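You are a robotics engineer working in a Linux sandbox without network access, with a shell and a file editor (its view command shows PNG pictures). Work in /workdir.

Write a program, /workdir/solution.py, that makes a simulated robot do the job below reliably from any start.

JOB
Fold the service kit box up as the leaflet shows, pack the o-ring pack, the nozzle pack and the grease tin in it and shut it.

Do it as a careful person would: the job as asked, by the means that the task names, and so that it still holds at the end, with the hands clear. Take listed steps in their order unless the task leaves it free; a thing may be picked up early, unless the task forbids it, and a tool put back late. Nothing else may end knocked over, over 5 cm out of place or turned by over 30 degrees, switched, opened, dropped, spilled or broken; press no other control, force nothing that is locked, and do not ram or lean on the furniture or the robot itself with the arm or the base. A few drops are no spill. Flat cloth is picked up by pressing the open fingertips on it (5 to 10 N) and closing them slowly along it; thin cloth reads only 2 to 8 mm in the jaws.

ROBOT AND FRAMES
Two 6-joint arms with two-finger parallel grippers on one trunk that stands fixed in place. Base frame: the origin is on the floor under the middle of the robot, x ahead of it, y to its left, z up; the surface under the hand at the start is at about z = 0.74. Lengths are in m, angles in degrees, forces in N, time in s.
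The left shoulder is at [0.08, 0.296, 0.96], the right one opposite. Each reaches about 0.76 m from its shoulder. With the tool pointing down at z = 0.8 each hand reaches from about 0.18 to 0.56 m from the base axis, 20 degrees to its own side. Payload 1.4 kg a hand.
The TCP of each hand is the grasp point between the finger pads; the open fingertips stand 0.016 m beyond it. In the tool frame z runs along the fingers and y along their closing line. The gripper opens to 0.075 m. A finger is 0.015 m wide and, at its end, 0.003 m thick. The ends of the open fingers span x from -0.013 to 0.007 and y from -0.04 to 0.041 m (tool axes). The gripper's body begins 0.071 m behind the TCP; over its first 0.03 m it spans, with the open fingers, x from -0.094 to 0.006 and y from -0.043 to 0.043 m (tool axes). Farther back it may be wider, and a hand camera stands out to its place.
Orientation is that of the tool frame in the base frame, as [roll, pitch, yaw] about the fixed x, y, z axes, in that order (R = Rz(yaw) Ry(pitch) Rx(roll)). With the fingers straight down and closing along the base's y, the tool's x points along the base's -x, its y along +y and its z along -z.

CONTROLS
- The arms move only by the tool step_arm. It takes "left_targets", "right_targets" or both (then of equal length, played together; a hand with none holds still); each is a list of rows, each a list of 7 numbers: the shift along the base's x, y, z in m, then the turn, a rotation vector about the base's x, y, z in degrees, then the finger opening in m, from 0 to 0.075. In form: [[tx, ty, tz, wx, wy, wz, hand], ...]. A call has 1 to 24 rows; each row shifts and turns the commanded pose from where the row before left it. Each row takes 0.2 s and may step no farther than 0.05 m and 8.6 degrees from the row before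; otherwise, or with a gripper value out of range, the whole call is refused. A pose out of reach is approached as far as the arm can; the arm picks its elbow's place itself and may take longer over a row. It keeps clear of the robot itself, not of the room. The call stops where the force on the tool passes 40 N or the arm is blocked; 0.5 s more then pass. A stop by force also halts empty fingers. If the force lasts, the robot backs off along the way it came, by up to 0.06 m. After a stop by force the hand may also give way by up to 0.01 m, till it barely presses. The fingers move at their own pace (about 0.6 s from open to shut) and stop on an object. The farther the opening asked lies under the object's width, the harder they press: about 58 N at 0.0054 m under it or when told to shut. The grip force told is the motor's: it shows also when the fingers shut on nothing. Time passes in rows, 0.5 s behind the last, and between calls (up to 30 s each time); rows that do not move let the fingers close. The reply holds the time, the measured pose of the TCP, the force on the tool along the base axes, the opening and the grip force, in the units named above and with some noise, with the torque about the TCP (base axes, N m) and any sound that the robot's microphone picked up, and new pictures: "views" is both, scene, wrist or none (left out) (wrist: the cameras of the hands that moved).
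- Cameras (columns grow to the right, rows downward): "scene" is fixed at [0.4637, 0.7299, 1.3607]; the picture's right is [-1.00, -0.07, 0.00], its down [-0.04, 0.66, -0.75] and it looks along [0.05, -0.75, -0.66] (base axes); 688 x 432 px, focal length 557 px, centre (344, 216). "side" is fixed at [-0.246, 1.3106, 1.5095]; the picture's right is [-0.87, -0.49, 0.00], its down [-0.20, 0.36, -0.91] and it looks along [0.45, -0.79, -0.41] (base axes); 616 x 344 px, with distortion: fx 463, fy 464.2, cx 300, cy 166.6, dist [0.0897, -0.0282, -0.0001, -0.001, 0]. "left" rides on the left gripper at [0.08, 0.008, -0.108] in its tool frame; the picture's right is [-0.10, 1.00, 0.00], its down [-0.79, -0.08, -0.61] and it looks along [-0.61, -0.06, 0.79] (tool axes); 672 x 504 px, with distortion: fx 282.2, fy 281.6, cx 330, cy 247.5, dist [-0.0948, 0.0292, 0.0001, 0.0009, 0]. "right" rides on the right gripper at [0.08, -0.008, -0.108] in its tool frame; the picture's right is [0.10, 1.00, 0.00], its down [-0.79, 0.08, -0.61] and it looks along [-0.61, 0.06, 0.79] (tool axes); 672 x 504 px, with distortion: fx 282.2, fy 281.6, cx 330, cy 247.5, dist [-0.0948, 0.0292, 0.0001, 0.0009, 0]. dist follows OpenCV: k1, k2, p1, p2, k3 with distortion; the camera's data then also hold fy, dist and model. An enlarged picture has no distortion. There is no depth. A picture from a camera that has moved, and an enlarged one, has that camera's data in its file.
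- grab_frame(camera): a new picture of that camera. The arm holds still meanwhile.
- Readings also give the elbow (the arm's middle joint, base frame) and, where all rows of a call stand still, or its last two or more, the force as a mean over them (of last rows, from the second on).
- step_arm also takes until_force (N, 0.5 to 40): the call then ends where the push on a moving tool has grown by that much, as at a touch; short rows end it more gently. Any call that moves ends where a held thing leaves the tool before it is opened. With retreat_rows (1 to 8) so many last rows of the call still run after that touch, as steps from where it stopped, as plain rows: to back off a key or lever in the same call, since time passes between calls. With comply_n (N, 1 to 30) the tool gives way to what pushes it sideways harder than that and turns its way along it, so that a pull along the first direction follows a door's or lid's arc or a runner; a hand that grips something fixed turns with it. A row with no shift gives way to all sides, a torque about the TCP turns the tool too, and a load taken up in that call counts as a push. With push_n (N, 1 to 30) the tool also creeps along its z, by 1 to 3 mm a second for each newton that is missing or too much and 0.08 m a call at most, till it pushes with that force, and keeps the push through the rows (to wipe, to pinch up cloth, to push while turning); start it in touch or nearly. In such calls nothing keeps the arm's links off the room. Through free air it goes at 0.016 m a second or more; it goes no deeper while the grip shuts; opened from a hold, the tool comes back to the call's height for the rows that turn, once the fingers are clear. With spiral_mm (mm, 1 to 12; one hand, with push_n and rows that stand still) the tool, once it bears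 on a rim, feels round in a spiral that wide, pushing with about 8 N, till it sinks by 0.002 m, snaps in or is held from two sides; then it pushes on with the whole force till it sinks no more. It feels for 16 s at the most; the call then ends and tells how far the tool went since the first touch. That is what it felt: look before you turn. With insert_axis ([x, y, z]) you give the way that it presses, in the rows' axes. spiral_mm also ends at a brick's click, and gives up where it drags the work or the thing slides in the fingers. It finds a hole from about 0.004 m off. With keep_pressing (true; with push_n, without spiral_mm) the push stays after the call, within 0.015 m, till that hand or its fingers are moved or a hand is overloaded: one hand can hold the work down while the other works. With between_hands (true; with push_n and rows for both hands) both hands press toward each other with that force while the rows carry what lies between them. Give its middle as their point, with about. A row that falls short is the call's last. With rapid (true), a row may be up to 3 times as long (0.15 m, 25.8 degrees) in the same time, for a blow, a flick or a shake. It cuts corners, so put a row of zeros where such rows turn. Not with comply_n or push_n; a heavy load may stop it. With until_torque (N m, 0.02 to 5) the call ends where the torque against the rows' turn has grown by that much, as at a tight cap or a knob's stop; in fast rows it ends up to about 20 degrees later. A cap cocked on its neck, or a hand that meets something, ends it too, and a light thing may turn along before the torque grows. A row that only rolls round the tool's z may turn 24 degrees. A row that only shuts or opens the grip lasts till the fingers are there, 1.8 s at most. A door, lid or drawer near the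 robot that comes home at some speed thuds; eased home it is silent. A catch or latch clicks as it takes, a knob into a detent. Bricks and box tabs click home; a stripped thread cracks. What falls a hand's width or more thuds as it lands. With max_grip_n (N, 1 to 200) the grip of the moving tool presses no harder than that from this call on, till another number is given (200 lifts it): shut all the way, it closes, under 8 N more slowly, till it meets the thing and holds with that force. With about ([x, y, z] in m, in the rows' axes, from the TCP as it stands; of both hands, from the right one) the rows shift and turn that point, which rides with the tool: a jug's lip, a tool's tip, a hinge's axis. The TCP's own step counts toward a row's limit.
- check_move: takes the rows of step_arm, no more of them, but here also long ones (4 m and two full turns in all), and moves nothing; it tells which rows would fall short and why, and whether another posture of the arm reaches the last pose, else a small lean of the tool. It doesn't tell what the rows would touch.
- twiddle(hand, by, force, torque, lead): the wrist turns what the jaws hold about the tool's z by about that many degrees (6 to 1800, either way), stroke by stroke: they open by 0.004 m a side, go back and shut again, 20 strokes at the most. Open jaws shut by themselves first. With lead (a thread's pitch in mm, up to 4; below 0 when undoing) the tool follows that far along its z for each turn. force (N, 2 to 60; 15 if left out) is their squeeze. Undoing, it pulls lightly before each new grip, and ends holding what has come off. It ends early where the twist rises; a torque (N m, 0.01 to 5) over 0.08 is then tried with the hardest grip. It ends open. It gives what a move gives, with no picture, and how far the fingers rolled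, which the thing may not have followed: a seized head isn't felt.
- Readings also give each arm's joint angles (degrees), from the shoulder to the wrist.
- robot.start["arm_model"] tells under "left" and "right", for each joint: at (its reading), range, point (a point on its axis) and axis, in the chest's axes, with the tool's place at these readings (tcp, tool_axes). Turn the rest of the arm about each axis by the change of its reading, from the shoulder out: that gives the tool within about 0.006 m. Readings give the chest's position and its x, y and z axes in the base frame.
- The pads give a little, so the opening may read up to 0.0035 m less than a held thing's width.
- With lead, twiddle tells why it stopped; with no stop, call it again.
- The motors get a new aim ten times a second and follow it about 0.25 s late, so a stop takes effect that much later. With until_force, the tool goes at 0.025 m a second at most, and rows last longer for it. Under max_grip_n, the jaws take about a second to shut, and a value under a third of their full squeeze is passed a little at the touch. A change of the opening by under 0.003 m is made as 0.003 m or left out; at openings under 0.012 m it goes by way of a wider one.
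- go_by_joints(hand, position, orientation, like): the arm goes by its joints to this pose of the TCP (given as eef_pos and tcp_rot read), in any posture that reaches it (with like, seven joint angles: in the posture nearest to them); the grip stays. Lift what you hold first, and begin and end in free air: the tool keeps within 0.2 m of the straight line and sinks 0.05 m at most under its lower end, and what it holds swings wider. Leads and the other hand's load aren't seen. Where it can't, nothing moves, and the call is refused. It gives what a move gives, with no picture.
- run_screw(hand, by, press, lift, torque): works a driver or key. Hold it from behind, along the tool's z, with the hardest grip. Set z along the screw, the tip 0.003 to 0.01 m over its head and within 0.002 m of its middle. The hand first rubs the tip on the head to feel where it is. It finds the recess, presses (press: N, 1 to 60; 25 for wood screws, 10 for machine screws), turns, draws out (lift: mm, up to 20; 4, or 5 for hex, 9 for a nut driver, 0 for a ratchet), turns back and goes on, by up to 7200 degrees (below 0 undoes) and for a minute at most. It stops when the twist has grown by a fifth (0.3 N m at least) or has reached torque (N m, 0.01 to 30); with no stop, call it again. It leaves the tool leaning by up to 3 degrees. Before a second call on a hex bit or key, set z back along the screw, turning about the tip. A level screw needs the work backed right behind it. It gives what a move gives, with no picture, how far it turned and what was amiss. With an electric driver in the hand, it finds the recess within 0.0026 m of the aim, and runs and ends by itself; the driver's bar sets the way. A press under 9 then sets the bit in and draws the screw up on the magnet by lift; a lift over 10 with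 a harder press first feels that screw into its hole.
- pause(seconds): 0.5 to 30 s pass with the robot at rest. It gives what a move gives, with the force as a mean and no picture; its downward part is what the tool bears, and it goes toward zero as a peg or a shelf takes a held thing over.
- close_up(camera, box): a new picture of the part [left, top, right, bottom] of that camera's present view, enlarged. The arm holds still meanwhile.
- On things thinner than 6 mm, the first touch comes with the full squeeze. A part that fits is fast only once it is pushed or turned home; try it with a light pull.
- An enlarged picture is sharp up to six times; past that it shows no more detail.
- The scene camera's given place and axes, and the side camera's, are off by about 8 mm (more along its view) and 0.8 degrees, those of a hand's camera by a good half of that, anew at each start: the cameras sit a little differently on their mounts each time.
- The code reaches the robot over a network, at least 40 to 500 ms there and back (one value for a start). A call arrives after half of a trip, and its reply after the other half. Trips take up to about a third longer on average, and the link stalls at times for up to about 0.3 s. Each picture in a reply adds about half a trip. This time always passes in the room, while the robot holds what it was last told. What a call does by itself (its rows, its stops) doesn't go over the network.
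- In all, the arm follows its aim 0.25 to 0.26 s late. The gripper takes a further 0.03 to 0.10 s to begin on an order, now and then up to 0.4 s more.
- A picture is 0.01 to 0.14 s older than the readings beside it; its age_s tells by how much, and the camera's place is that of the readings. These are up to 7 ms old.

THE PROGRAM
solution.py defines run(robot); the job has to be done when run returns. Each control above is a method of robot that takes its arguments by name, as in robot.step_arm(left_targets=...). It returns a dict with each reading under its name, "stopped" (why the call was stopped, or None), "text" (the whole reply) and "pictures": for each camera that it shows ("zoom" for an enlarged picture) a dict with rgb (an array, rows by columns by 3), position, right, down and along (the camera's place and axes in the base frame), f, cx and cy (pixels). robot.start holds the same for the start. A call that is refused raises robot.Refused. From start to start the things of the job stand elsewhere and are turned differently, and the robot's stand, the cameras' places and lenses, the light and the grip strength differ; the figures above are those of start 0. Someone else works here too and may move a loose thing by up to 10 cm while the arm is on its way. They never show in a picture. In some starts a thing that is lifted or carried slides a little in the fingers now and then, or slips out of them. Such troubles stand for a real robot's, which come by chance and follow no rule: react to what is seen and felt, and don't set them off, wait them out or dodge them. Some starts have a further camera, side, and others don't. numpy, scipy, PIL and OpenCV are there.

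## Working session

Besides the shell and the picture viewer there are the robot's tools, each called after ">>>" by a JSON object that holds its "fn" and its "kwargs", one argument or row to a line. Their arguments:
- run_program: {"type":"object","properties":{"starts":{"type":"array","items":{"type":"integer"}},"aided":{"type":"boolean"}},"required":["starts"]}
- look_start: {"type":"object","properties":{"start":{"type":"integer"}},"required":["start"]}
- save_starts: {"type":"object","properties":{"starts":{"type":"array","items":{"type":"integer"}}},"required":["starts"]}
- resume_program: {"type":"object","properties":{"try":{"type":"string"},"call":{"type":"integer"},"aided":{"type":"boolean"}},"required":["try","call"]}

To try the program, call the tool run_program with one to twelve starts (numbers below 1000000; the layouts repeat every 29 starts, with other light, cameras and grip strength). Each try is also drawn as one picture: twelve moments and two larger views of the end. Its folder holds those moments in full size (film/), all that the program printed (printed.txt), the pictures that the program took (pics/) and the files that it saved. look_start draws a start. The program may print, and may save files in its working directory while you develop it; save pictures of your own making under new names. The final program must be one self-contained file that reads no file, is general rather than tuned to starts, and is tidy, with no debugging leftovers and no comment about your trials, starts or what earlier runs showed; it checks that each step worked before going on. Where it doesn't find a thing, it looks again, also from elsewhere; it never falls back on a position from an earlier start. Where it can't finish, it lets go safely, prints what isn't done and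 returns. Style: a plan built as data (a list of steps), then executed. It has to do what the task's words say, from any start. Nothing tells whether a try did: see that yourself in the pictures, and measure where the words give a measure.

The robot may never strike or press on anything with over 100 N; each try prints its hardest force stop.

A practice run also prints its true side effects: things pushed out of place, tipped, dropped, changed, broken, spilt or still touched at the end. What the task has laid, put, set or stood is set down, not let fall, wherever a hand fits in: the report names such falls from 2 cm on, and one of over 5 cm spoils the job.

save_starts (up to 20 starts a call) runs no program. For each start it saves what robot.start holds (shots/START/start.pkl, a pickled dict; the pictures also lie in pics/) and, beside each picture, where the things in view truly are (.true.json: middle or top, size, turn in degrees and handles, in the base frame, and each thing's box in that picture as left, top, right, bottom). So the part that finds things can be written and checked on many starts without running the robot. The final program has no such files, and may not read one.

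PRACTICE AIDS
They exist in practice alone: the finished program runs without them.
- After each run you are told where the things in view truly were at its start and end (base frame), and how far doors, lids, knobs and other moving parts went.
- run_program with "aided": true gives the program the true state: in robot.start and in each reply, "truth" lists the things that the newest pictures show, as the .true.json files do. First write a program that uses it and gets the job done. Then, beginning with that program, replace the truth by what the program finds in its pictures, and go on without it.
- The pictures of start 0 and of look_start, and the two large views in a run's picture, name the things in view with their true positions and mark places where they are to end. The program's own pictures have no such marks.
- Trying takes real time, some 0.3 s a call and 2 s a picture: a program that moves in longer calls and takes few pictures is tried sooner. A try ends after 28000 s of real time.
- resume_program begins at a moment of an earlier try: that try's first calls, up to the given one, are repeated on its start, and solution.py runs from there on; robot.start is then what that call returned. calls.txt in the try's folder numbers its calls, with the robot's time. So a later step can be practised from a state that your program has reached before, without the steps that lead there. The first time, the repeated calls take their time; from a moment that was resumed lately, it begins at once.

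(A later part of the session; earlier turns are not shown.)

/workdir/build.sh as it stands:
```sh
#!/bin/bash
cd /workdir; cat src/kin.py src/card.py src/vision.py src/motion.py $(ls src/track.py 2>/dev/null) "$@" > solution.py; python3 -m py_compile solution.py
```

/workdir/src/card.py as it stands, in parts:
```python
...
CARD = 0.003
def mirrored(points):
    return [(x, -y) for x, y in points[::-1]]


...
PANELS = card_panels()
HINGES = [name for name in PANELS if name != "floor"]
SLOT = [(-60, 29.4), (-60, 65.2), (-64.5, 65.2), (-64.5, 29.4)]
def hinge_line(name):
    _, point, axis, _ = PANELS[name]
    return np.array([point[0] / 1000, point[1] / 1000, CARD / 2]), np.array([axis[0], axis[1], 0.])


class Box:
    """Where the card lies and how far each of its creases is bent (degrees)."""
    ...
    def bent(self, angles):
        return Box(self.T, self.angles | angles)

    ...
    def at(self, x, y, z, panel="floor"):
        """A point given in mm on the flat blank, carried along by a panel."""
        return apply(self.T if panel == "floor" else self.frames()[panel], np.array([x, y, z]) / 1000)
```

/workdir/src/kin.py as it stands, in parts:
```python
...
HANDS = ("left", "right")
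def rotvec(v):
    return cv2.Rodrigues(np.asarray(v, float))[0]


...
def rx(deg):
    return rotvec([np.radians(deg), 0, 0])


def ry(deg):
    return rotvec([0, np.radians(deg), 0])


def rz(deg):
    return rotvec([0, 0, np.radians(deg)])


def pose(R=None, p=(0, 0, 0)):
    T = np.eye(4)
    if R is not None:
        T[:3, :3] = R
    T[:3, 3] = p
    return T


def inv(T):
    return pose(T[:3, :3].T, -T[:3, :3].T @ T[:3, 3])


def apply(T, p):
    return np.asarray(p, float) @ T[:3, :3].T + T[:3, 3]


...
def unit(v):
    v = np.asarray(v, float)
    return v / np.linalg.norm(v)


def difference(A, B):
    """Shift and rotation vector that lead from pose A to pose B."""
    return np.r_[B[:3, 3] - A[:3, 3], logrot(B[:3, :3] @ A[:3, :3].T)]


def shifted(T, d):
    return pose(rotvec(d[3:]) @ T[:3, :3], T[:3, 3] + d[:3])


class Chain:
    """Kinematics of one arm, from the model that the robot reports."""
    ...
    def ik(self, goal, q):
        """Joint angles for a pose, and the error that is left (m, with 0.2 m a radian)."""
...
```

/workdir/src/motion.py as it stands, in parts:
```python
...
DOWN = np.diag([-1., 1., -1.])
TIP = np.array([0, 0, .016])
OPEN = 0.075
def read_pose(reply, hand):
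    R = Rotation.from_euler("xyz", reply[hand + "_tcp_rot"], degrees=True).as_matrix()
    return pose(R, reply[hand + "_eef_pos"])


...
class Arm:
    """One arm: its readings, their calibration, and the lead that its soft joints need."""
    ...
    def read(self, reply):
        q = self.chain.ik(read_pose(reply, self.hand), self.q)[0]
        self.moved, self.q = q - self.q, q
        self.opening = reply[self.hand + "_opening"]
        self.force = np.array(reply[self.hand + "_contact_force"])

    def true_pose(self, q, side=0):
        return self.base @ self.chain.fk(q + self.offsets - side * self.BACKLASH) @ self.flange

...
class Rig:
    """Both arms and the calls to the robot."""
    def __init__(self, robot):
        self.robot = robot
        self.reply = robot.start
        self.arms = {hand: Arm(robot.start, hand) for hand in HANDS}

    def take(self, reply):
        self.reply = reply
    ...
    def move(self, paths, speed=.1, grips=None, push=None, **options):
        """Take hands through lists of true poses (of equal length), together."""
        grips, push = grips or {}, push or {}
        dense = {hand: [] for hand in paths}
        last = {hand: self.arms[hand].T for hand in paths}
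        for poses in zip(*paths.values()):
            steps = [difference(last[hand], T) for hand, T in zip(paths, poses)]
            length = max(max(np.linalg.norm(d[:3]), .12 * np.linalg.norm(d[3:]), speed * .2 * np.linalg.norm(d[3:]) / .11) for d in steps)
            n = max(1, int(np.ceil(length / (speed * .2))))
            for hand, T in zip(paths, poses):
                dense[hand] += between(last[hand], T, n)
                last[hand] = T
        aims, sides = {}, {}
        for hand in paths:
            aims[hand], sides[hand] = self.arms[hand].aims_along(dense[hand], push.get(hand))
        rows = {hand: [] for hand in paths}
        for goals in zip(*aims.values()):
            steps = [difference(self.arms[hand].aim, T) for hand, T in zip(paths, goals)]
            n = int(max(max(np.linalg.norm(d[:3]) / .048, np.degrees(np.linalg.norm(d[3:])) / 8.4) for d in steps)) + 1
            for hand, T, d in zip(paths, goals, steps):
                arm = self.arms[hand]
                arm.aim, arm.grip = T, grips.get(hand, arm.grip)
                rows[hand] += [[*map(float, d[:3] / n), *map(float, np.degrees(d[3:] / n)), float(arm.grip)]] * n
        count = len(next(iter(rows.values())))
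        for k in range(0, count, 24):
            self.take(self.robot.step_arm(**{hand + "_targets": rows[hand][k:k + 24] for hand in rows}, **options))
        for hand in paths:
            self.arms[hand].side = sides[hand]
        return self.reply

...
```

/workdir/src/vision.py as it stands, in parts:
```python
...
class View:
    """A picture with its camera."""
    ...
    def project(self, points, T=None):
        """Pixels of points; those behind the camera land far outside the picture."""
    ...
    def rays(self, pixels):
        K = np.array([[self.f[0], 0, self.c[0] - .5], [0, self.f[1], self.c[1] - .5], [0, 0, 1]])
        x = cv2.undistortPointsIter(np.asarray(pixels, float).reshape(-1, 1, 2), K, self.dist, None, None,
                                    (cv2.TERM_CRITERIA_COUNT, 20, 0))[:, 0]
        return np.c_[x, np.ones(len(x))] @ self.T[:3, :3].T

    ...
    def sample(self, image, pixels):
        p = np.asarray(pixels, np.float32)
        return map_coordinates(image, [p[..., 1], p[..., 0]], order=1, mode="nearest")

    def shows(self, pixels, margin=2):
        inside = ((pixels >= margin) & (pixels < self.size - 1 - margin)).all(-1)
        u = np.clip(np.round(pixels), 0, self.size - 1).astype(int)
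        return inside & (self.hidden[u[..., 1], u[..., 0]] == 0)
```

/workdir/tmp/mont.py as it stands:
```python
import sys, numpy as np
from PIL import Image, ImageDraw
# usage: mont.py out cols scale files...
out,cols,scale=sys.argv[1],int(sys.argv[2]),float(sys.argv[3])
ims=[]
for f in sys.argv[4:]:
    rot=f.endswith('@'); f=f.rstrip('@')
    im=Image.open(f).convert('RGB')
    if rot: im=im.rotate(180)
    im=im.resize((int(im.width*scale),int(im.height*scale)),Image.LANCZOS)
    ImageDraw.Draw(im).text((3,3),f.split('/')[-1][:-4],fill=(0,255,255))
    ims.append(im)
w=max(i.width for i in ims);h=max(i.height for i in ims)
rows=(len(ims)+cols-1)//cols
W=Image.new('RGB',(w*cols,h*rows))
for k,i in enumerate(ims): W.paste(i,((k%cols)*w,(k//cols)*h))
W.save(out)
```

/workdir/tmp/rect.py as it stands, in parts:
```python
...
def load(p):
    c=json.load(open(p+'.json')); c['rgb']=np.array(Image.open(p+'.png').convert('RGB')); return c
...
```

View /workdir/tmp/a.png

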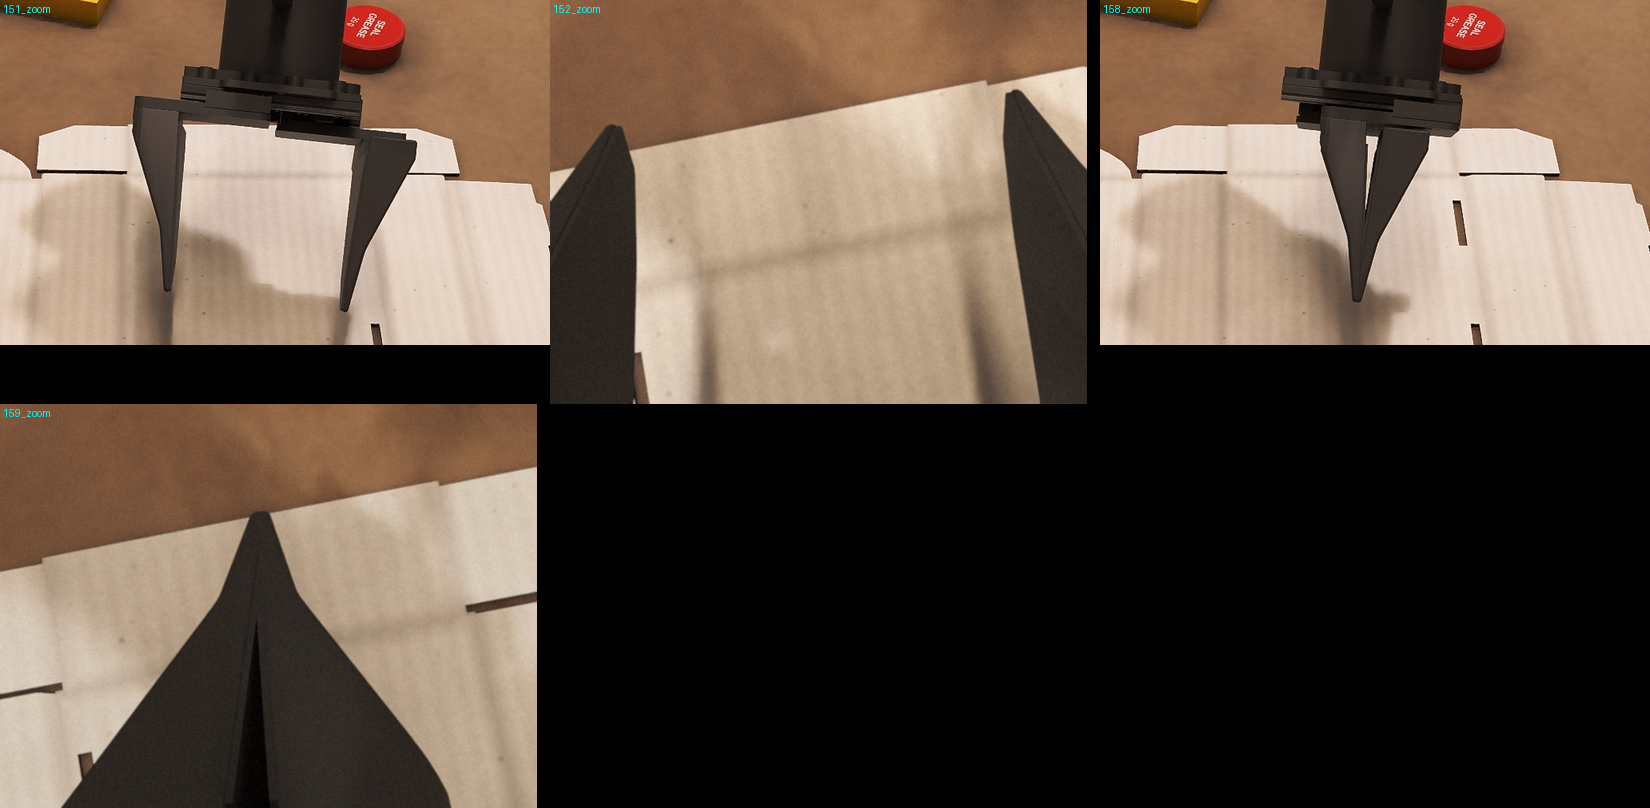

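```bash
cd /workdir; cat > src/track.py <<'EOF'


# ---------------------------------------------------------------- fitting the card to pictures

def card_edges(spacing=3.):
    """Points along the cut edges: panel, place on the flat blank, direction, outward normal."""
    outlines = [(name, PANELS[name][3]) for name in HINGES] + [("floor", SLOT), ("floor", mirrored(SLOT))]
    found = []
    for name, outline in outlines:
        creases = [other for other in HINGES if other == name or PANELS[other][0] == name]
        for a, b in zip(np.array(outline, float), np.roll(outline, -1, 0)):
            length = np.linalg.norm(b - a)
            along = (b - a) / length
            on_crease = any(abs(along @ PANELS[c][2]) > .99 and
                            abs((a - PANELS[c][1]) @ [along[1], -along[0]]) < 1.6 for c in creases)
            if length > 5 and not on_crease:
                for s in np.linspace(1.5, length - 1.5, int(length / spacing) + 1):
                    found.append((list(PANELS).index(name), *(a + s * along) / 1000, *along, -along[1], along[0]))
    found = np.array(found)
    flat = [np.c_[found[:, k:k + 2], np.zeros(len(found))] for k in (1, 3, 5)]
    return found[:, 0].astype(int), *flat


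def carried_by(name):
    return [] if name == "floor" else [name] + carried_by(PANELS[name][0])


def half_planes(outline):
    hull = cv2.convexHull(np.float32(outline) / 1000, clockwise=False)[:, 0].astype(float)
    d = np.roll(hull, -1, 0) - hull
    normals = np.c_[d[:, 1], -d[:, 0]] / np.linalg.norm(d, axis=1, keepdims=True)
    return normals, (normals * hull).sum(1)


EDGE_PANEL, EDGE_POINT, EDGE_ALONG, EDGE_OUT = card_edges()
CARRIED = np.array([[hinge in carried_by(name) for hinge in HINGES] for name in PANELS])
HULLS = [half_planes(PANELS[name][3]) for name in PANELS]


def covered(frames, eye, points, own):
    """Which points lie behind a panel other than their own."""
    hidden = np.zeros(len(points), bool)
    for k, (F, (normals, bounds)) in enumerate(zip(frames, HULLS)):
        e, p = apply(inv(F), eye), apply(inv(F), points)
        for level in (0, CARD):
            if abs(e[2] - level) > 1e-4:
                t = (level - e[2]) / np.where(np.abs(p[:, 2] - e[2]) < 1e-9, 1e-9, p[:, 2] - e[2])
                hit = e[:2] + t[:, None] * (p[:, :2] - e[:2])
                before = (t > 0) & ((1 - t) * np.linalg.norm(p - e, axis=1) > .002)
                hidden |= before & (own != k) & (hit @ normals.T < bounds + .0003).all(1)
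    return hidden


def visible_edges(view, box):
    """Edge points of the faces that the camera sees: index, place, pixel, outward normal there."""
    frames = np.array([F for F in map(box.frames().get, PANELS)])
    eye = view.T[:3, 3]
    upper = np.array([apply(inv(F), eye)[2] > CARD / 2 for F in frames])[EDGE_PANEL]
    R = frames[EDGE_PANEL, :3, :3]
    turn = lambda v: np.einsum("nij,nj->ni", R, v)
    P = turn(EDGE_POINT + np.outer(upper, [0, 0, CARD])) + frames[EDGE_PANEL, :3, 3]
    u = view.project(P)
    t = view.project(P + 1e-4 * turn(EDGE_ALONG)) - u
    n = np.c_[-t[:, 1], t[:, 0]] / (np.linalg.norm(t, axis=1, keepdims=True) + 1e-12)
    out = ((view.project(P + 1e-4 * turn(EDGE_OUT)) - u) * n).sum(1)
    n *= np.sign(out)[:, None]
    depth = (P - eye) @ view.T[:3, 2]
    slant = np.abs(out) * 1e4 * depth / view.f[0]
    k = np.flatnonzero(view.shows(u) & (depth > .03) & (slant > .12))
    k = k[~covered(frames, eye, P[k], EDGE_PANEL[k])]
    return k, P[k], u[k], n[k]


def find_edges(view, u, n, radius):
    """Where white card ends along each normal: offset in pixels and strength."""
    s = np.arange(-radius - 1, radius + 1.01, .5)
    line = u[:, None] + n[:, None] * s[None, :, None]
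    white = view.sample(view.white, line)
    fall = (white[:, :-2] - white[:, 2:]) / (white[:, :-2] + .25) * view.shows(line[:, 1:-1], 0)
    s = s[1:-1]
    j = np.clip((np.minimum(fall, .2 + .2 * fall) * np.exp(-(s / radius) ** 2)).argmax(1), 1, len(s) - 2)
    rows = np.arange(len(j))
    drop = white[:, :-2] - white[:, 2:]
    for _ in range(2):
        j = np.clip(j + np.sign(drop[rows, j + 1] - drop[rows, j - 1]).astype(int) *
                    (np.maximum(drop[rows, j + 1], drop[rows, j - 1]) > drop[rows, j]), 1, len(s) - 2)
    a, b, c = drop[rows, j - 1], drop[rows, j], drop[rows, j + 1]
    return s[j] + .25 * np.clip((a - c) / np.minimum(a - 2 * b + c, -1e-6), -2, 2), fall[rows, j]


def twisted(T, d, centre):
    R = rotvec(d[3:])
    return pose(R, centre + d[:3] - R @ centre) @ T


def fit_card(views, box, place, bends, cameras, radii):
    """Fit the card, and the cameras, to the edges in the views.

    place, bends and cameras are the spreads of the box's pose, of its creases and of each
    camera's pose; radii are the search widths of the rounds, in metres.
    """
    centre = box.T[:3, 3].copy()
    spread = np.r_[place, np.radians([bends.get(name, 0) for name in HINGES]), np.ravel(cameras)] + 1e-7
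    x = np.zeros(len(spread))
    first, starts = box, [view.T for view in views]
    for radius in radii:
        found = []
        for view in views:
            k, P, u, n = visible_edges(view, box)
            reach = float(np.clip(radius * view.f[0] / np.linalg.norm(centre - view.T[:3, 3]), 1.5, 45))
            offset, strength = find_edges(view, u, n, reach)
            local = np.einsum("nij,nj->ni", np.array([inv(F) for F in map(box.frames().get, PANELS)])[EDGE_PANEL[k]],
                              np.c_[P, np.ones(len(P))])
            good = strength > .06
            found.append((EDGE_PANEL[k][good], local[good], (u + n * offset[:, None])[good], n[good], reach))
        for _ in range(3):
            frames = box.frames()
            stack = np.array([frames[name] for name in PANELS])
            pivots = np.array([apply(frames[name], hinge_line(name)[0]) for name in HINGES])
            axes = np.array([frames[name][:3, :3] @ hinge_line(name)[1] for name in HINGES])
            H, g = np.diag(spread ** -2.), x / spread ** 2
            for i, (view, (panel, local, target, n, reach)) in enumerate(zip(views, found)):
                P = np.einsum("nij,nj->ni", stack[panel], local)[:, :3]
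                u = view.project(P)
                r = ((u - target) * n).sum(1)
                G = np.stack([((view.project(P + e) - u) * n).sum(1) / 1e-5 for e in np.eye(3) * 1e-5], 1)
                J = np.zeros((len(P), len(x)))
                J[:, :6] = np.c_[G, np.cross(P - centre, G)]
                J[:, 6:20] = np.einsum("nhi,ni->nh", np.cross(axes, P[:, None] - pivots), G) * CARRIED[panel]
                J[:, 20 + 6 * i:26 + 6 * i] = -J[:, :6]
                scale = max(.5, reach / 4)
                w = 1 / (1 + (r / scale) ** 2) ** 2 / (2.5 * scale) ** 2
                H += J.T @ (J * w[:, None])
                g += J.T @ (w * r)
            x -= np.linalg.solve(H, g)
            box = Box(twisted(first.T, x[:6], centre),
                      {name: first.angles[name] + np.degrees(x[6 + j]) for j, name in enumerate(HINGES)})
            for i, view in enumerate(views):
                view.T = twisted(starts[i], x[20 + 6 * i:26 + 6 * i], centre)
    box.spread = np.sqrt(np.diag(np.linalg.inv(H)))
    return box


def agreement(view, box):
    """Panel of each edge point in sight, and whether the picture has an edge there."""
    k, _, u, n = visible_edges(view, box)
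    offset, strength = find_edges(view, u, n, 2)
    return EDGE_PANEL[k], (strength > .06) & (np.abs(offset) < 1)


# ---------------------------------------------------------------- calibration

TIP_MARK = np.array([.0015, .0012, .0145])


def tip_marks(opening):
    return np.array([TIP_MARK * [1, s, 1] + [0, s * opening / 2, 0] for s in (1, -1)])


def fingertips_in(view, mount, opening):
    """Pixels of the two fingertips in an enlarged picture of the hand's own camera."""
    red = cv2.GaussianBlur(view.rgb[..., 0].astype(np.float32), (0, 0), 1)
    rows, columns = np.indices(red.shape)
    found = []
    for mark in tip_marks(opening):
        u = view.project(mark, mount)
        mm = view.f[0] * .001 / np.linalg.norm(mark - mount[:3, 3])
        near = np.hypot(columns - u[0], rows - u[1]) < 18 * mm
        dark = np.percentile(red[near], 4)
        light = np.percentile(red[near & (red > dark + 40)], 25) if (red[near] > dark + 40).any() else dark
        count, labels, stats, _ = cv2.connectedComponentsWithStats((near & (red < (dark + light) / 2)).astype(np.uint8))
        if count < 2:
            return None
        y, x = np.nonzero(labels == 1 + stats[1:, cv2.CC_STAT_AREA].argmax())
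        end = y < y.min() + 2.5 * mm
        if np.ptp(x[end]) > 7 * mm or np.hypot(x[end].mean() - u[0], y.min() - u[1]) > 15 * mm:
            return None
        found.append([x[end].mean(), y[end].mean()])
    return np.array(found)


def calibrate(arms, looks, tips, box):
    """Fit each arm's joint offsets, base and camera mount to its views of the blank.

    looks: per hand, (joints, sides, camera pose in the box frame); tips: per hand,
    (view, opening, pixels). Gives the blank's pose and the misfit of each look.
    """
    spread = np.r_[np.radians([1.5] * 6), [.006] * 3, np.radians([.8] * 3), [.004] * 3, np.radians([.4] * 3),
                   [.001] * 3, np.radians([.2] * 3)]
    shoulder = {hand: arm.chain.points[1] for hand, arm in arms.items()}

    def misfits(x):
        T = twisted(box.T, np.array([x[0], x[1], 0, 0, 0, x[2]]), box.T[:3, 3])
        seen, pixels = [], []
        for (hand, arm), p in zip(arms.items(), x[3:].reshape(len(arms), -1) * spread):
            arm.offsets = p[:6]
            arm.base = twisted(np.eye(4), p[6:12], shoulder[hand])
            arm.mount = arm.told_mount @ shifted(np.eye(4), p[12:18])
            arm.flange = shifted(np.eye(4), p[18:])
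            for q, side, camera in looks[hand]:
                seen.append(difference(arm.true_pose(q, side), T @ camera @ inv(arm.mount)) / np.repeat([.0005, .002], 3))
            for view, opening, found in tips[hand]:
                pixels.append((view.project(tip_marks(opening), arm.mount) - found).ravel() / (view.f[0] * .001))
        return T, np.array(seen), np.ravel(pixels)

    def residuals(x):
        _, seen, pixels = misfits(x)
        return np.r_[(seen / (1 + (seen / 3) ** 2) ** .25).ravel(), pixels, x[3:], x[:3] / [.05, .05, .2]]

    x = least_squares(residuals, np.zeros(3 + len(arms) * len(spread)), x_scale="jac", max_nfev=12).x
    T, seen, _ = misfits(x)
    return Box(T), np.linalg.norm(seen[:, :3], axis=1) * .0005
EOF
cat > exp/dev.py <<'EOF'

import pickle
np.set_printoptions(precision=1,suppress=True,linewidth=200)
TRUTH={'front wall':'front wall','wall top':'wall top','inner wall':'inner wall','back wall':'back wall','lid':'lid'}
def truth_angles(reply):
    out={}
    for t in reply.get('truth',[]):
        if 'now' in t and t['name'].startswith('service kit box '):
            n=t['name'][16:].replace('lid wing','wing')
            out[n if n in HINGES else 'tuck' if ('flap' in n or 'tuck' in n) else n]=t['now']
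    return out
def truth_box(truth):
    T={t['name']:t for t in truth}; A=[];B=[]
    ref={'':(0,0),' left front ear':(-94.3,109),' right front ear':(-94.3,-109),' left side':(0,109.2),' right side':(0,-109.2),' inner wall':(-143.1,0),' front wall':(-91.9,0),' wall top':(-117.7,0),' back wall':(91.9,0),' left back ear':(91.1,109),' right back ear':(91.1,-109),' lid':(178.3,0),' left lid wing':(181.1,98.8),' right lid wing':(181.1,-98.8)}
    for k,p in ref.items():
        if 'service kit box'+k in T: A.append(complex(*p)/1000); B.append(complex(*T['service kit box'+k]['centre'][:2]))
    A,B=np.array(A),np.array(B); r=((B-B.mean())*np.conj(A-A.mean())).sum(); r/=abs(r); c=B.mean()-r*A.mean()
    return pose(rz(np.degrees(np.angle(r))),[c.real,c.imag,.74])
def overlay(view,box,name=None):
    im=np.ascontiguousarray(view.rgb[...,::-1]); k,P,u,n=visible_edges(view,box); ok=agreement(view,box)[1]
    im[view.hidden>0]=im[view.hidden>0]//2+np.uint8([60,0,0])
    for p,o in zip(u,ok): cv2.circle(im,(int(p[0]*16),int(p[1]*16)),16,(0,200,0) if o else (0,0,255),-1,cv2.LINE_AA,4)
    if name: cv2.imwrite(name,im)
    return im
EOF
cat > tmp/lib.py <<'EOF'
import sys,os,glob,json
_src=''.join(open('/workdir/'+f).read() for f in ['src/kin.py','src/card.py','src/vision.py','src/motion.py','src/track.py']+[f for f in ['src/work.py','src/task.py'] if os.path.exists('/workdir/'+f)]+['exp/dev.py'])
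open('/workdir/tmp/_all.py','w').write(_src)
sys.path.insert(0,'/workdir/tmp')
from _all import *
EOF
cat > tmp/t1.py <<'EOF'
from lib import *
import time
np.set_printoptions(precision=2,suppress=True,linewidth=200)
# fingertip mark from many starts
P=[]
for i in range(20):
    s=pickle.load(open(f'shots/{i}/start.pkl','rb'))
    for h in HANDS:
        p=dict(s['pictures'][h]); z=3
        arm=Arm(s,h); v0=View(p)
        p['rgb']=cv2.resize(p['rgb'],None,fx=z,fy=z,interpolation=cv2.INTER_CUBIC)
        for k in('f','fy','cx','cy'): p[k]=p[k]*z
        v=View(p); f=fingertips_in(v,arm.mount,.075)
        if f is None: continue
        v.T=arm.mount; d=v.rays(f); o=arm.mount[:3,3]
        t=np.linalg.lstsq(np.c_[d[0],-d[1]],[0,.075+.0024,0],rcond=None)[0]
        P.append(np.r_[o+(d[0]*t[0]+d[1]*t[1])/2,o]*1000)
P=np.array(P); print(len(P),np.median(P,0),P.mean(0),P.std(0)); 
for run in ('005_start2','005_start0'):
    s,log=pickle.load(open(f'runs/{run}/log.pkl','rb')); box=Box(truth_box(s['truth'])); arms={h:Arm(s,h) for h in HANDS}; looks={h:[] for h in HANDS}
    t0=time.time()
    for L in log:
        h=L['h']; p=L['r'].get('pictures',{}).get(h)
        if p is None or 'reach' in L['r']['text'] or np.abs(difference(L['cmd'],read_pose(L['r'],h))[3:]).max()>.1: continue
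        v=View(p); fit_card([v],box,np.zeros(6),{},[[.015]*3+[.07]*3],[.03,.02,.012,.006,.003,.0015,.001])
        ok=agreement(v,box)[1]; a=arms[h]; a.q=np.radians(np.array(L['r'][h+'_joint angles'])[Chain.REAL]); a.read(L['r'])
        looks[h].append((a.q,np.sign(a.chain.ik(L['cmd'],a.q)[0]-a.q),inv(box.T)@v.T))
        print(len(ok),ok.mean().round(2),end=' | ')
    print(time.time()-t0)
    for n in (3,5,8):
        b,m=calibrate(arms,{h:looks[h][:n] for h in HANDS},{h:[] for h in HANDS},box)
        for h in HANDS:
            a=arms[h]; E=np.array([difference(a.true_pose(q,sd),b.T@c@inv(a.mount)) for q,sd,c in looks[h][n:]])
            if len(E): print(run,n,h,len(E),np.sqrt((E[:,:3]**2).mean(0))*1000,np.degrees(np.sqrt((E[:,3:]**2).mean(0))),time.time()-t0)
EOF
python3 tmp/t1.py
```

```text
32 [   7.14    0.85   10.63   79.83   -6.58 -107.58] [   6.89    0.76   11.53   79.9    -0.4  -108.05] [3.66 2.53 3.66 0.71 7.72 0.93]
482 0.89 | 494 0.84 | 563 0.89 | 588 0.85 | 641 0.83 | 586 0.91 | 664 0.92 | 677 0.73 | 559 0.9 | 531 0.88 | 507 0.84 | 568 0.9 | 677 0.9 | 521 0.91 | 554 0.96 | 541 0.79 | 646 0.92 | 428 0.78 | 546 0.89 | 507 0.86 | 644 0.93 | 558 0.91 | 587 0.86 | 478 0.88 | 677 0.93 | 602 0.9 | 456 0.76 | 591 0.85 | 626 0.75 | 510 0.9 | 552 0.83 | 648 0.92 | 632 0.82 | 607 0.89 | 659 0.89 | 2.516277551651001
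005_start2 3 left 19 [1.08 1.81 0.46] [0.2  0.22 0.17] 3.123234748840332
005_start2 3 right 10 [0.54 0.53 0.44] [0.22 0.13 0.08] 3.1249845027923584
005_start2 5 left 17 [0.86 0.8  0.6 ] [0.22 0.18 0.19] 4.15214204788208
005_start2 5 right 8 [0.45 0.43 0.35] [0.17 0.15 0.08] 4.153632402420044
005_start2 8 left 14 [0.95 0.89 0.29] [0.17 0.13 0.14] 5.772022485733032
005_start2 8 right 5 [0.54 0.25 0.34] [0.14 0.06 0.05] 5.773054599761963
485 0.74 | 504 0.91 | 586 0.91 | 613 0.91 | 567 0.9 | 655 0.9 | 581 0.91 | 574 0.91 | 532 0.91 | 495 0.84 | 574 0.82 | 668 0.9 | 496 0.94 | 505 0.92 | 578 0.82 | 364 0.8 | 531 0.94 | 522 0.88 | 606 0.89 | 569 0.96 | 466 0.63 | 608 0.79 | 603 0.97 | 607 0.91 | 541 0.88 | 592 0.96 | 582 0.86 | 575 0.9 | 616 0.9 | 463 0.89 | 534 0.93 | 573 0.9 | 667 0.86 | 531 0.96 | 518 0.95 | 495 0.87 | 677 0.97 | 585 0.9 | 677 0.96 | 677 0.9 | 609 0.89 | 677 0.85 | 519 0.93 | 677 0.94 | 3.2094216346740723
005_start0 3 left 19 [0.82 0.69 0.92] [0.12 0.17 0.08] 3.8183984756469727
005_start0 3 right 19 [1.56 2.41 2.86] [0.3  0.37 0.05] 3.821500301361084
005_start0 5 left 17 [0.6  0.42 0.43] [0.1  0.1  0.05] 4.8506388664245605
005_start0 5 right 17 [1.   1.06 2.64] [0.29 0.38 0.04] 4.85333514213562
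005_start0 8 left 14 [0.44 0.31 0.4 ] [0.09 0.09 0.04] 6.4590888023376465
005_start0 8 right 14 [0.96 1.02 2.95] [0.32 0.4  0.05] 6.46142053604126
```

```bash
cd /workdir; sed -i 's/^TIP_MARK = .*/TIP_MARK = np.array([.0065, .0012, .012])/' src/track.py; cat >> exp/dev.py <<'EOF'

import os
def tool(z,y):
    z=unit(z); x=unit(np.cross(y,z)); return np.c_[x,np.cross(z,x),z]
def at_tip(R,p,local=TIP): return pose(R,np.asarray(p)-R@local)
PARK={h:pose(DOWN,[.27,.33*s,.95]) for h,s in zip(HANDS,(1,-1))}
class Count:
    def __init__(s,robot,n=0): s.robot=robot; s.n=n; s.start=robot.start; s.Refused=robot.Refused
    def __getattr__(s,k):
        f=getattr(s.robot,k)
        def g(**kw):
            s.n+=1; r=f(**kw)
            extra=[l for l in r['text'].split('\n') if not l.startswith(('time','left_','right_','chest','left joints','right joints')) and 'times; it has' not in l and l.strip()]
            if extra or r['stopped']: print('  call',s.n,extra,r['stopped'])
            return r
        return g
def save(name,rig,*more):
    r=rig.robot; rig.robot=None; rep=rig.reply; rig.reply=None
    pickle.dump((r.n,rig,more),open(f'ck_{name}.pkl','wb')); rig.robot=r; rig.reply=rep; print('checkpoint',name,'call',r.n)
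class U(pickle.Unpickler):
    def find_class(s,m,n): return globals()[n] if n in globals() and not m.startswith(('numpy','scipy','builtins')) else super().find_class(m,n)
def load(path,robot):
    n,rig,more=U(open('/workdir/runs/'+path,'rb')).load(); rig.robot=Count(robot,n); rig.reply=robot.start
    return (rig,)+more
def dev_calibrate(robot):
    rig=Rig(Count(robot)); box=Box(truth_box(robot.start['truth'])); rig.move({h:[PARK[h]] for h in HANDS},.15)
    looks={h:[] for h in HANDS}; tips={h:[] for h in HANDS}
    for h,s in zip(HANDS,(1,-1)):
        a=rig.arms[h]
        for p,yaw,tx,ty in (((0,110,70),0,-35,-5),((0,60,90),0,25,-5),((40,30,130),0,0,0),((0,60,70),-80,0,-10),((-90,30,60),0,0,-30),((-60,90,80),30,-10,0)):
            T=at_tip(box.T[:3,:3]@rx(s*tx)@ry(ty)@rz(s*yaw)@DOWN,box.at(p[0],s*p[1],p[2]))
            try: rig.move({h:[T]},.15)
            except Unreachable as e: print(e); continue
            v=View(rig.robot.grab_frame(camera=h)['pictures'][h])
            fit_card([v],box,np.zeros(6),{},[[.015]*3+[.07]*3],[.03,.02,.012,.006,.003,.0015,.001])
            ok=agreement(v,box)[1]
            if ok.mean()>.6: looks[h].append((a.q,a.side,inv(box.T)@v.T))
            if p[2]==130:
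                z=View(rig.robot.close_up(camera=h,box=[210,150,450,330])['pictures']['zoom']); f=fingertips_in(z,a.mount,a.opening)
                if f is not None: tips[h].append((z,a.opening,f))
        rig.move({h:[PARK[h]]},.15)
    box,m=calibrate(rig.arms,looks,tips,box); print('calib',[len(t) for t in tips.values()],m*1000,difference(box.T,truth_box(robot.start['truth']))*1000)
    return rig,box
def zoom(rig,cam,p,half,view=None):
    v=view or rig.fixed[cam]; u=v.project(p); w=half*v.f[0]/np.linalg.norm(p-v.T[:3,3]); h=w*v.size[1]/v.size[0]
    u=np.clip(u,[w,h],v.size-[w,h])
    return rig.robot.close_up(camera=cam,box=[int(u[0]-w),int(u[1]-h),int(u[0]+w),int(u[1]+h)])
def status(rig,box,tag,r=None):
    out=tag
    for h in HANDS:
        a=rig.arms[h]; p=apply(inv(box.T),apply(a.T,TIP))*1000
        if p[2]<150: out+=f' {h[0]}{p} o{a.opening*1000:.1f} F{box.T[:3,:3].T@a.force}'
    if r is not None and 'truth' in r:
        ang={k:v for k,v in truth_angles(r).items() if abs(v)>.9}; b=[t for t in r['truth'] if t['name']=='service kit box']
        out+=f' {ang}'+(f" box{apply(inv(box.T),b[0]['centre'])*1000} yaw{b[0]['yaw']} tilt{b[0].get('tilt')}" if b else '')
    print(out)
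EOF
python3 - <<'EOF'
s=open('/workdir/src/motion.py').read()
s=s.replace("""        count = len(next(iter(rows.values())))
""","""        for hand in paths:
            rows[hand] += [[0, 0, 0, 0, 0, 0, float(self.arms[hand].grip)]] * (2 if len(rows[hand]) > 3 else 1)
        count = len(next(iter(rows.values())))
""")
s=s.replace("""        self.arms = {hand: Arm(robot.start, hand) for hand in HANDS}
""","""        self.arms = {hand: Arm(robot.start, hand) for hand in HANDS}
        self.fixed = {name: View(p) for name, p in robot.start["pictures"].items() if name not in HANDS}
""")
open('/workdir/src/motion.py','w').write(s)
EOF
cat > exp/e4.py <<'EOF'
def run(robot):
    rig,box=dev_calibrate(robot); L,R=rig.arms['left'],rig.arms['right']; B=box.T[:3,:3]
    # side profile of the fingers
    sc=rig.fixed['scene']; shots=[]
    for tx,yaw,op in ((25,0,.0),(25,25,.03)):
        rig.reach({'left':at_tip(B@rx(tx)@rz(yaw)@DOWN,box.at(-20,40,30))},grips={'left':op})
        r=zoom(rig,'scene',apply(L.T,[-.02,0,-.03]),.1); shots.append((L.T,L.opening,r['pictures']['zoom']))
    rig.move({'left':[PARK['left']]},.15,grips={'left':OPEN})
    r=rig.robot.grab_frame(camera='scene'); pickle.dump((shots,box.T,r['pictures']['scene']),open('shots.pkl','wb'))
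    save('cal',rig,box)
    Rh=B@rx(15)@DOWN
    rig.reach({'right':at_tip(Rh,box.at(0,-10,12))},grips={'right':0.0}); status(rig,box,'above')
    for z in (8,5,3,1,-1):
        rig.move({'right':[at_tip(Rh,box.at(0,-10,z))]},.02); status(rig,box,f'z{z}')
    for f in (4,8,12,6):
        rig.move({'right':[R.T]},push={'right':np.array([0,0,-f])}); status(rig,box,f'push{f}')
    op=.03; F=np.array([0,op/2+.001,.016]); Rs=B@rx(-35)@DOWN
    rig.reach({'left':at_tip(Rs,box.at(0,138,10),F)},grips={'left':op})
    def st(tag,pic=True):
        r=zoom(rig,'scene',box.at(0,110,25),.12) if pic else None
        status(rig,box,tag+' %s'%(apply(inv(box.T),apply(L.T,F))*1000),r)
    st('above',False)
    rig.move({'left':[at_tip(Rs,box.at(0,138,0),F)]},.02,push={'left':B@[0,0,-1.5]}); st('down')
    rig.move({'left':[at_tip(Rs,box.at(0,131,0),F)]},.02,push={'left':B@[0,-3,-1.]}); st('in')
    for ang in (10,25,45):
        p=box.bent({'left side':ang}).at(0,131,0,'left side')
        rig.move({'left':[at_tip(Rs,p,F)]},.02,push={'left':B@[0,-3,0]}); st(f'ang{ang}')
    rig.robot.grab_frame(camera='left')
    rig.move({'left':[at_tip(Rs,box.at(0,160,40),F)]},.03); st('away')
EOF
./build.sh exp/dev.py exp/e4.py
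```

```text
(no output)
```

>>> {"fn": "run_program", "kwargs": {
  "starts": [2],
  "aided": true
}}

```text
start 2: the program crashed; ended at 69 s after 43 calls; force stops 0; side effects: none; picture: runs/009_start2/film.png
truly, at the start (base frame, m): service kit box middle [0.372, -0.001, 0.741], turned -94.0 degrees; o-ring pack middle [0.488, 0.232, 0.749], turned -163.0 degrees; service kit box inside top [0.374, -0.001, 0.743], turned -94.0 degrees; nozzle pack middle [0.469, -0.18, 0.749], turned 25.0 degrees; grease tin middle [0.334, -0.26, 0.749], turned -130.0 degrees; service kit box right front ear middle [0.27, -0.103, 0.741], turned to -0.0 degrees (shut 90.0, open 0.0); service kit box left front ear middle [0.286, 0.115, 0.741], turned to -0.0 degrees (shut 90.0, open 0.0); service kit box right side middle [0.364, -0.11, 0.741], turned to 0.0 degrees (shut 90.0, open 0.0); service kit box left side middle [0.38, 0.108, 0.741], turned to 0.0 degrees (shut 90.0, open 0.0); service kit box front wall middle [0.281, 0.006, 0.741], turned to -0.0 degrees (shut 90.0, open 0.0); service kit box wall top middle [0.255, 0.008, 0.741], turned to -0.0 degrees (shut 90.0, open 0.0); service kit box inner wall middle [0.23, 0.01, 0.741], turned to 0.0 degrees (shut 90.0, open 0.0); service kit box left back ear middle [0.471, 0.101, 0.741], turned to 0.0 degrees (shut 90.0, open 0.0); service kit box right back ear middle [0.455, -0.116, 0.741], turned to 0.0 degrees (shut 90.0, open 0.0); service kit box back wall middle [0.464, -0.008, 0.741], turned to -0.0 degrees (shut 90.0, open 0.0); service kit box left lid wing middle [0.56, 0.084, 0.741], turned to 0.0 degrees (shut 90.0, open 0.0)
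truly, at the end (base frame, m): service kit box middle [0.372, -0.001, 0.741], turned -94.0 degrees; o-ring pack middle [0.488, 0.232, 0.749], turned -163.0 degrees; service kit box inside top [0.374, -0.001, 0.743], turned -94.0 degrees; nozzle pack middle [0.469, -0.18, 0.749], turned 25.0 degrees; grease tin middle [0.334, -0.26, 0.749], turned -130.0 degrees; adjusting knob middle [0.405, -0.57, 0.853], turned -90.0 degrees; folded work t-shirt middle [0.378, 0.553, 0.769], turned -89.0 degrees; service kit box left front ear middle [0.286, 0.115, 0.741], turned to -0.0 degrees (shut 90.0, open 0.0); service kit box right front ear middle [0.27, -0.103, 0.741], turned to -0.0 degrees (shut 90.0, open 0.0); folded work t-shirt middle [0.385, 0.556, 0.749], turned -91.0 degrees; service kit box right side middle [0.364, -0.11, 0.741], turned to 0.0 degrees (shut 90.0, open 0.0); service kit box left side middle [0.38, 0.108, 0.741], turned to 0.0 degrees (shut 90.0, open 0.0); service kit box right back ear middle [0.455, -0.116, 0.741], turned to 0.0 degrees (shut 90.0, open 0.0); service kit box left back ear middle [0.471, 0.101, 0.741], turned to 0.0 degrees (shut 90.0, open 0.0); service kit box wall top middle [0.255, 0.008, 0.741], turned to -0.0 degrees (shut 90.0, open 0.0); service kit box inner wall middle [0.23, 0.01, 0.741], turned to 0.0 degrees (shut 90.0, open 0.0)
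truly, parts that move: service kit box right front ear turns from 90 (shut) to 0 (open) degrees: -0 at the start, -0 to -0 on the way, -0 at the end; service kit box left front ear turns from 90 (shut) to 0 (open) degrees: -0 at the start, -0 to -0 on the way, -0 at the end; service kit box right side turns from 90 (shut) to 0 (open) degrees: 0 at the start, 0 to 0 on the way, 0 at the end; service kit box left side turns from 90 (shut) to 0 (open) degrees: 0 at the start, 0 to 0 on the way, 0 at the end; service kit box front wall turns from 90 (shut) to 0 (open) degrees: -0 at the start, -0 to -0 on the way, -0 at the end; service kit box wall top turns from 90 (shut) to 0 (open) degrees: -0 at the start, -0 to -0 on the way, -0 at the end; service kit box inner wall turns from 90 (shut) to 0 (open) degrees: 0 at the start, 0 to 0 on the way, 0 at the end; service kit box left back ear turns from 90 (shut) to 0 (open) degrees: 0 at the start, 0 to 0 on the way, 0 at the end
  call 3 ['taken'] None
  call 5 ['taken'] None
  call 7 ['taken'] None
  call 10 ['taken'] None
  call 12 ['taken'] None
  call 14 ['taken'] None
  call 17 ['taken'] None
  call 19 ['taken'] None
  call 21 ['taken'] None
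  call 24 ['taken'] None
  call 26 ['taken'] None
  call 28 ['taken'] None
calib [1, 0] [0.1 0.5 0.4 0.2 0.1 0.3 0.3 0.7 0.5 0.1 0.3] [ 5.9 -0.1  0.   0.   0.   0.9]
  call 43 ['taken'] None
Traceback (most recent call last):
  File "solution.py", line 690, in run
    save('cal',rig,box)
    ~~~~^^^^^^^^^^^^^^^
  File "solution.py", line 643, in save
    pickle.dump((r.n,rig,more),open(f'ck_{name}.pkl','wb')); rig.robot=r; rig.reply=rep; print('checkpoint',name,'call',r.n)
    ~~~~~~~~~~~^^^^^^^^^^^^^^^^^^^^^^^^^^^^^^^^^^^^^^^^^^^^
_pickle.PicklingError: Can't pickle <class '<run_path>.Rig'>: import of module '<run_path>' failed
```

```bash
cd /workdir; python3 - <<'EOF'
s=open('exp/dev.py').read()
s=s.replace("def save(name,rig,*more):\n","def save(name,rig,*more):\n    import sys,types\n    m=types.ModuleType(__name__); m.__dict__.update(globals()); sys.modules[__name__]=m\n")
s=s.replace("and l.strip()]","and l.strip() and l!='taken']")
open('exp/dev.py','w').write(s)
EOF
d=runs/009_start2; python3 tmp/mont.py tmp/a.png 2 0.9 $(ls $d/pics/*zoom.png)
```

```text
(no output)
```

View /workdir/tmp/a.png

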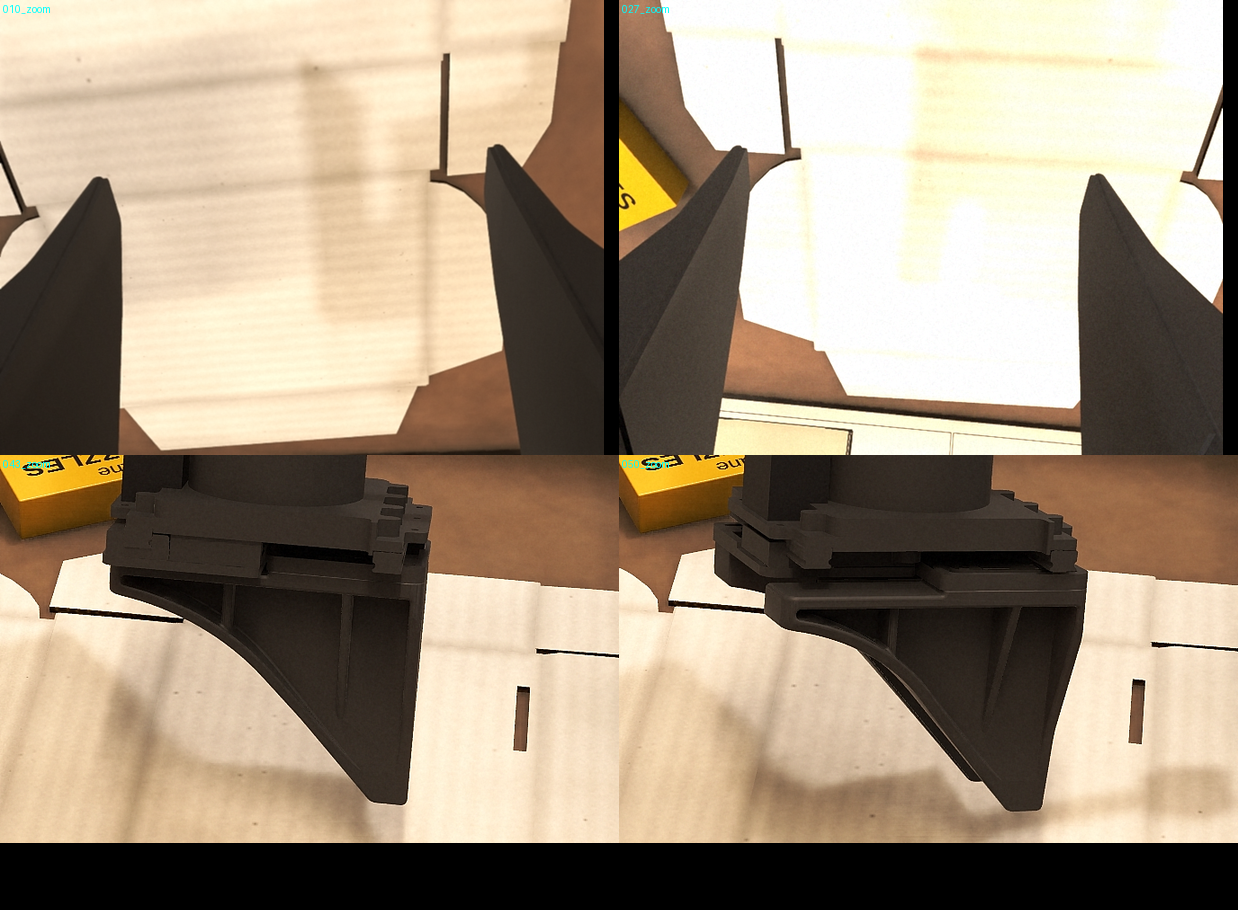

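```bash
cd /workdir; cat > tmp/t2.py <<'EOF'
from lib import *
shots,B,sc=pickle.load(open('runs/009_start2/shots.pkl','rb'))
v=View(sc); fit_card([v],Box(B),np.zeros(6),{},[[.015]*3+[.03]*3],[.02,.012,.006,.003,.0015,.001]); print(agreement(v,Box(B))[1].mean())
T,op,p=shots[0]; z=View(p,v.T)
px=np.array([[405,350],[372,347],[247,203],[185,162],[112,137],[420,135],[412,250]])/.9; px[:,1]-=0
px=np.array([[405,804],[372,802],[247,658],[185,618],[112,592],[424,590]],float); px[:,1]-=455; px/=.9
o=apply(inv(T),z.T[:3,3]); d=z.rays(px)@T[:3,:3]; print(o)
for y in (0.002,.006,.02): print(y,((o+d*((y-o[1])/d[:,1:2]))*1000)[:,[0,2]].round(1).tolist())
EOF
python3 tmp/t2.py; python3 - <<'EOF'
s=open('/workdir/exp/dev.py').read()
s=s.replace("((40,30,130),0,0,0),","((40,30,130),0,0,0),((-25,0,45),0,0,0),").replace("if p[2]==130:","if p[2]==45:")
open('/workdir/exp/dev.py','w').write(s)
s=open('/workdir/exp/e4.py').read()
a=s.index("    # side profile"); b=s.index("    save('cal'")
open('/workdir/exp/e4.py','w').write(s[:a]+s[b:])
EOF
./build.sh exp/dev.py exp/e4.py
```

```text
0.5657311669128509
[ 0.   0.8 -0.2]
0.002 [[6.5, 14.0], [-4.3, 14.3], [-48.8, -30.6], [-70.0, -42.3], [-94.6, -48.9], [7.1, -58.3]]
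0.006 [[6.6, 12.8], [-4.2, 13.1], [-48.4, -31.6], [-69.5, -43.2], [-94.0, -49.8], [7.2, -59.1]]
0.02 [[6.9, 8.7], [-3.7, 9.0], [-47.2, -35.0], [-68.0, -46.3], [-92.0, -52.8], [7.4, -62.0]]
```

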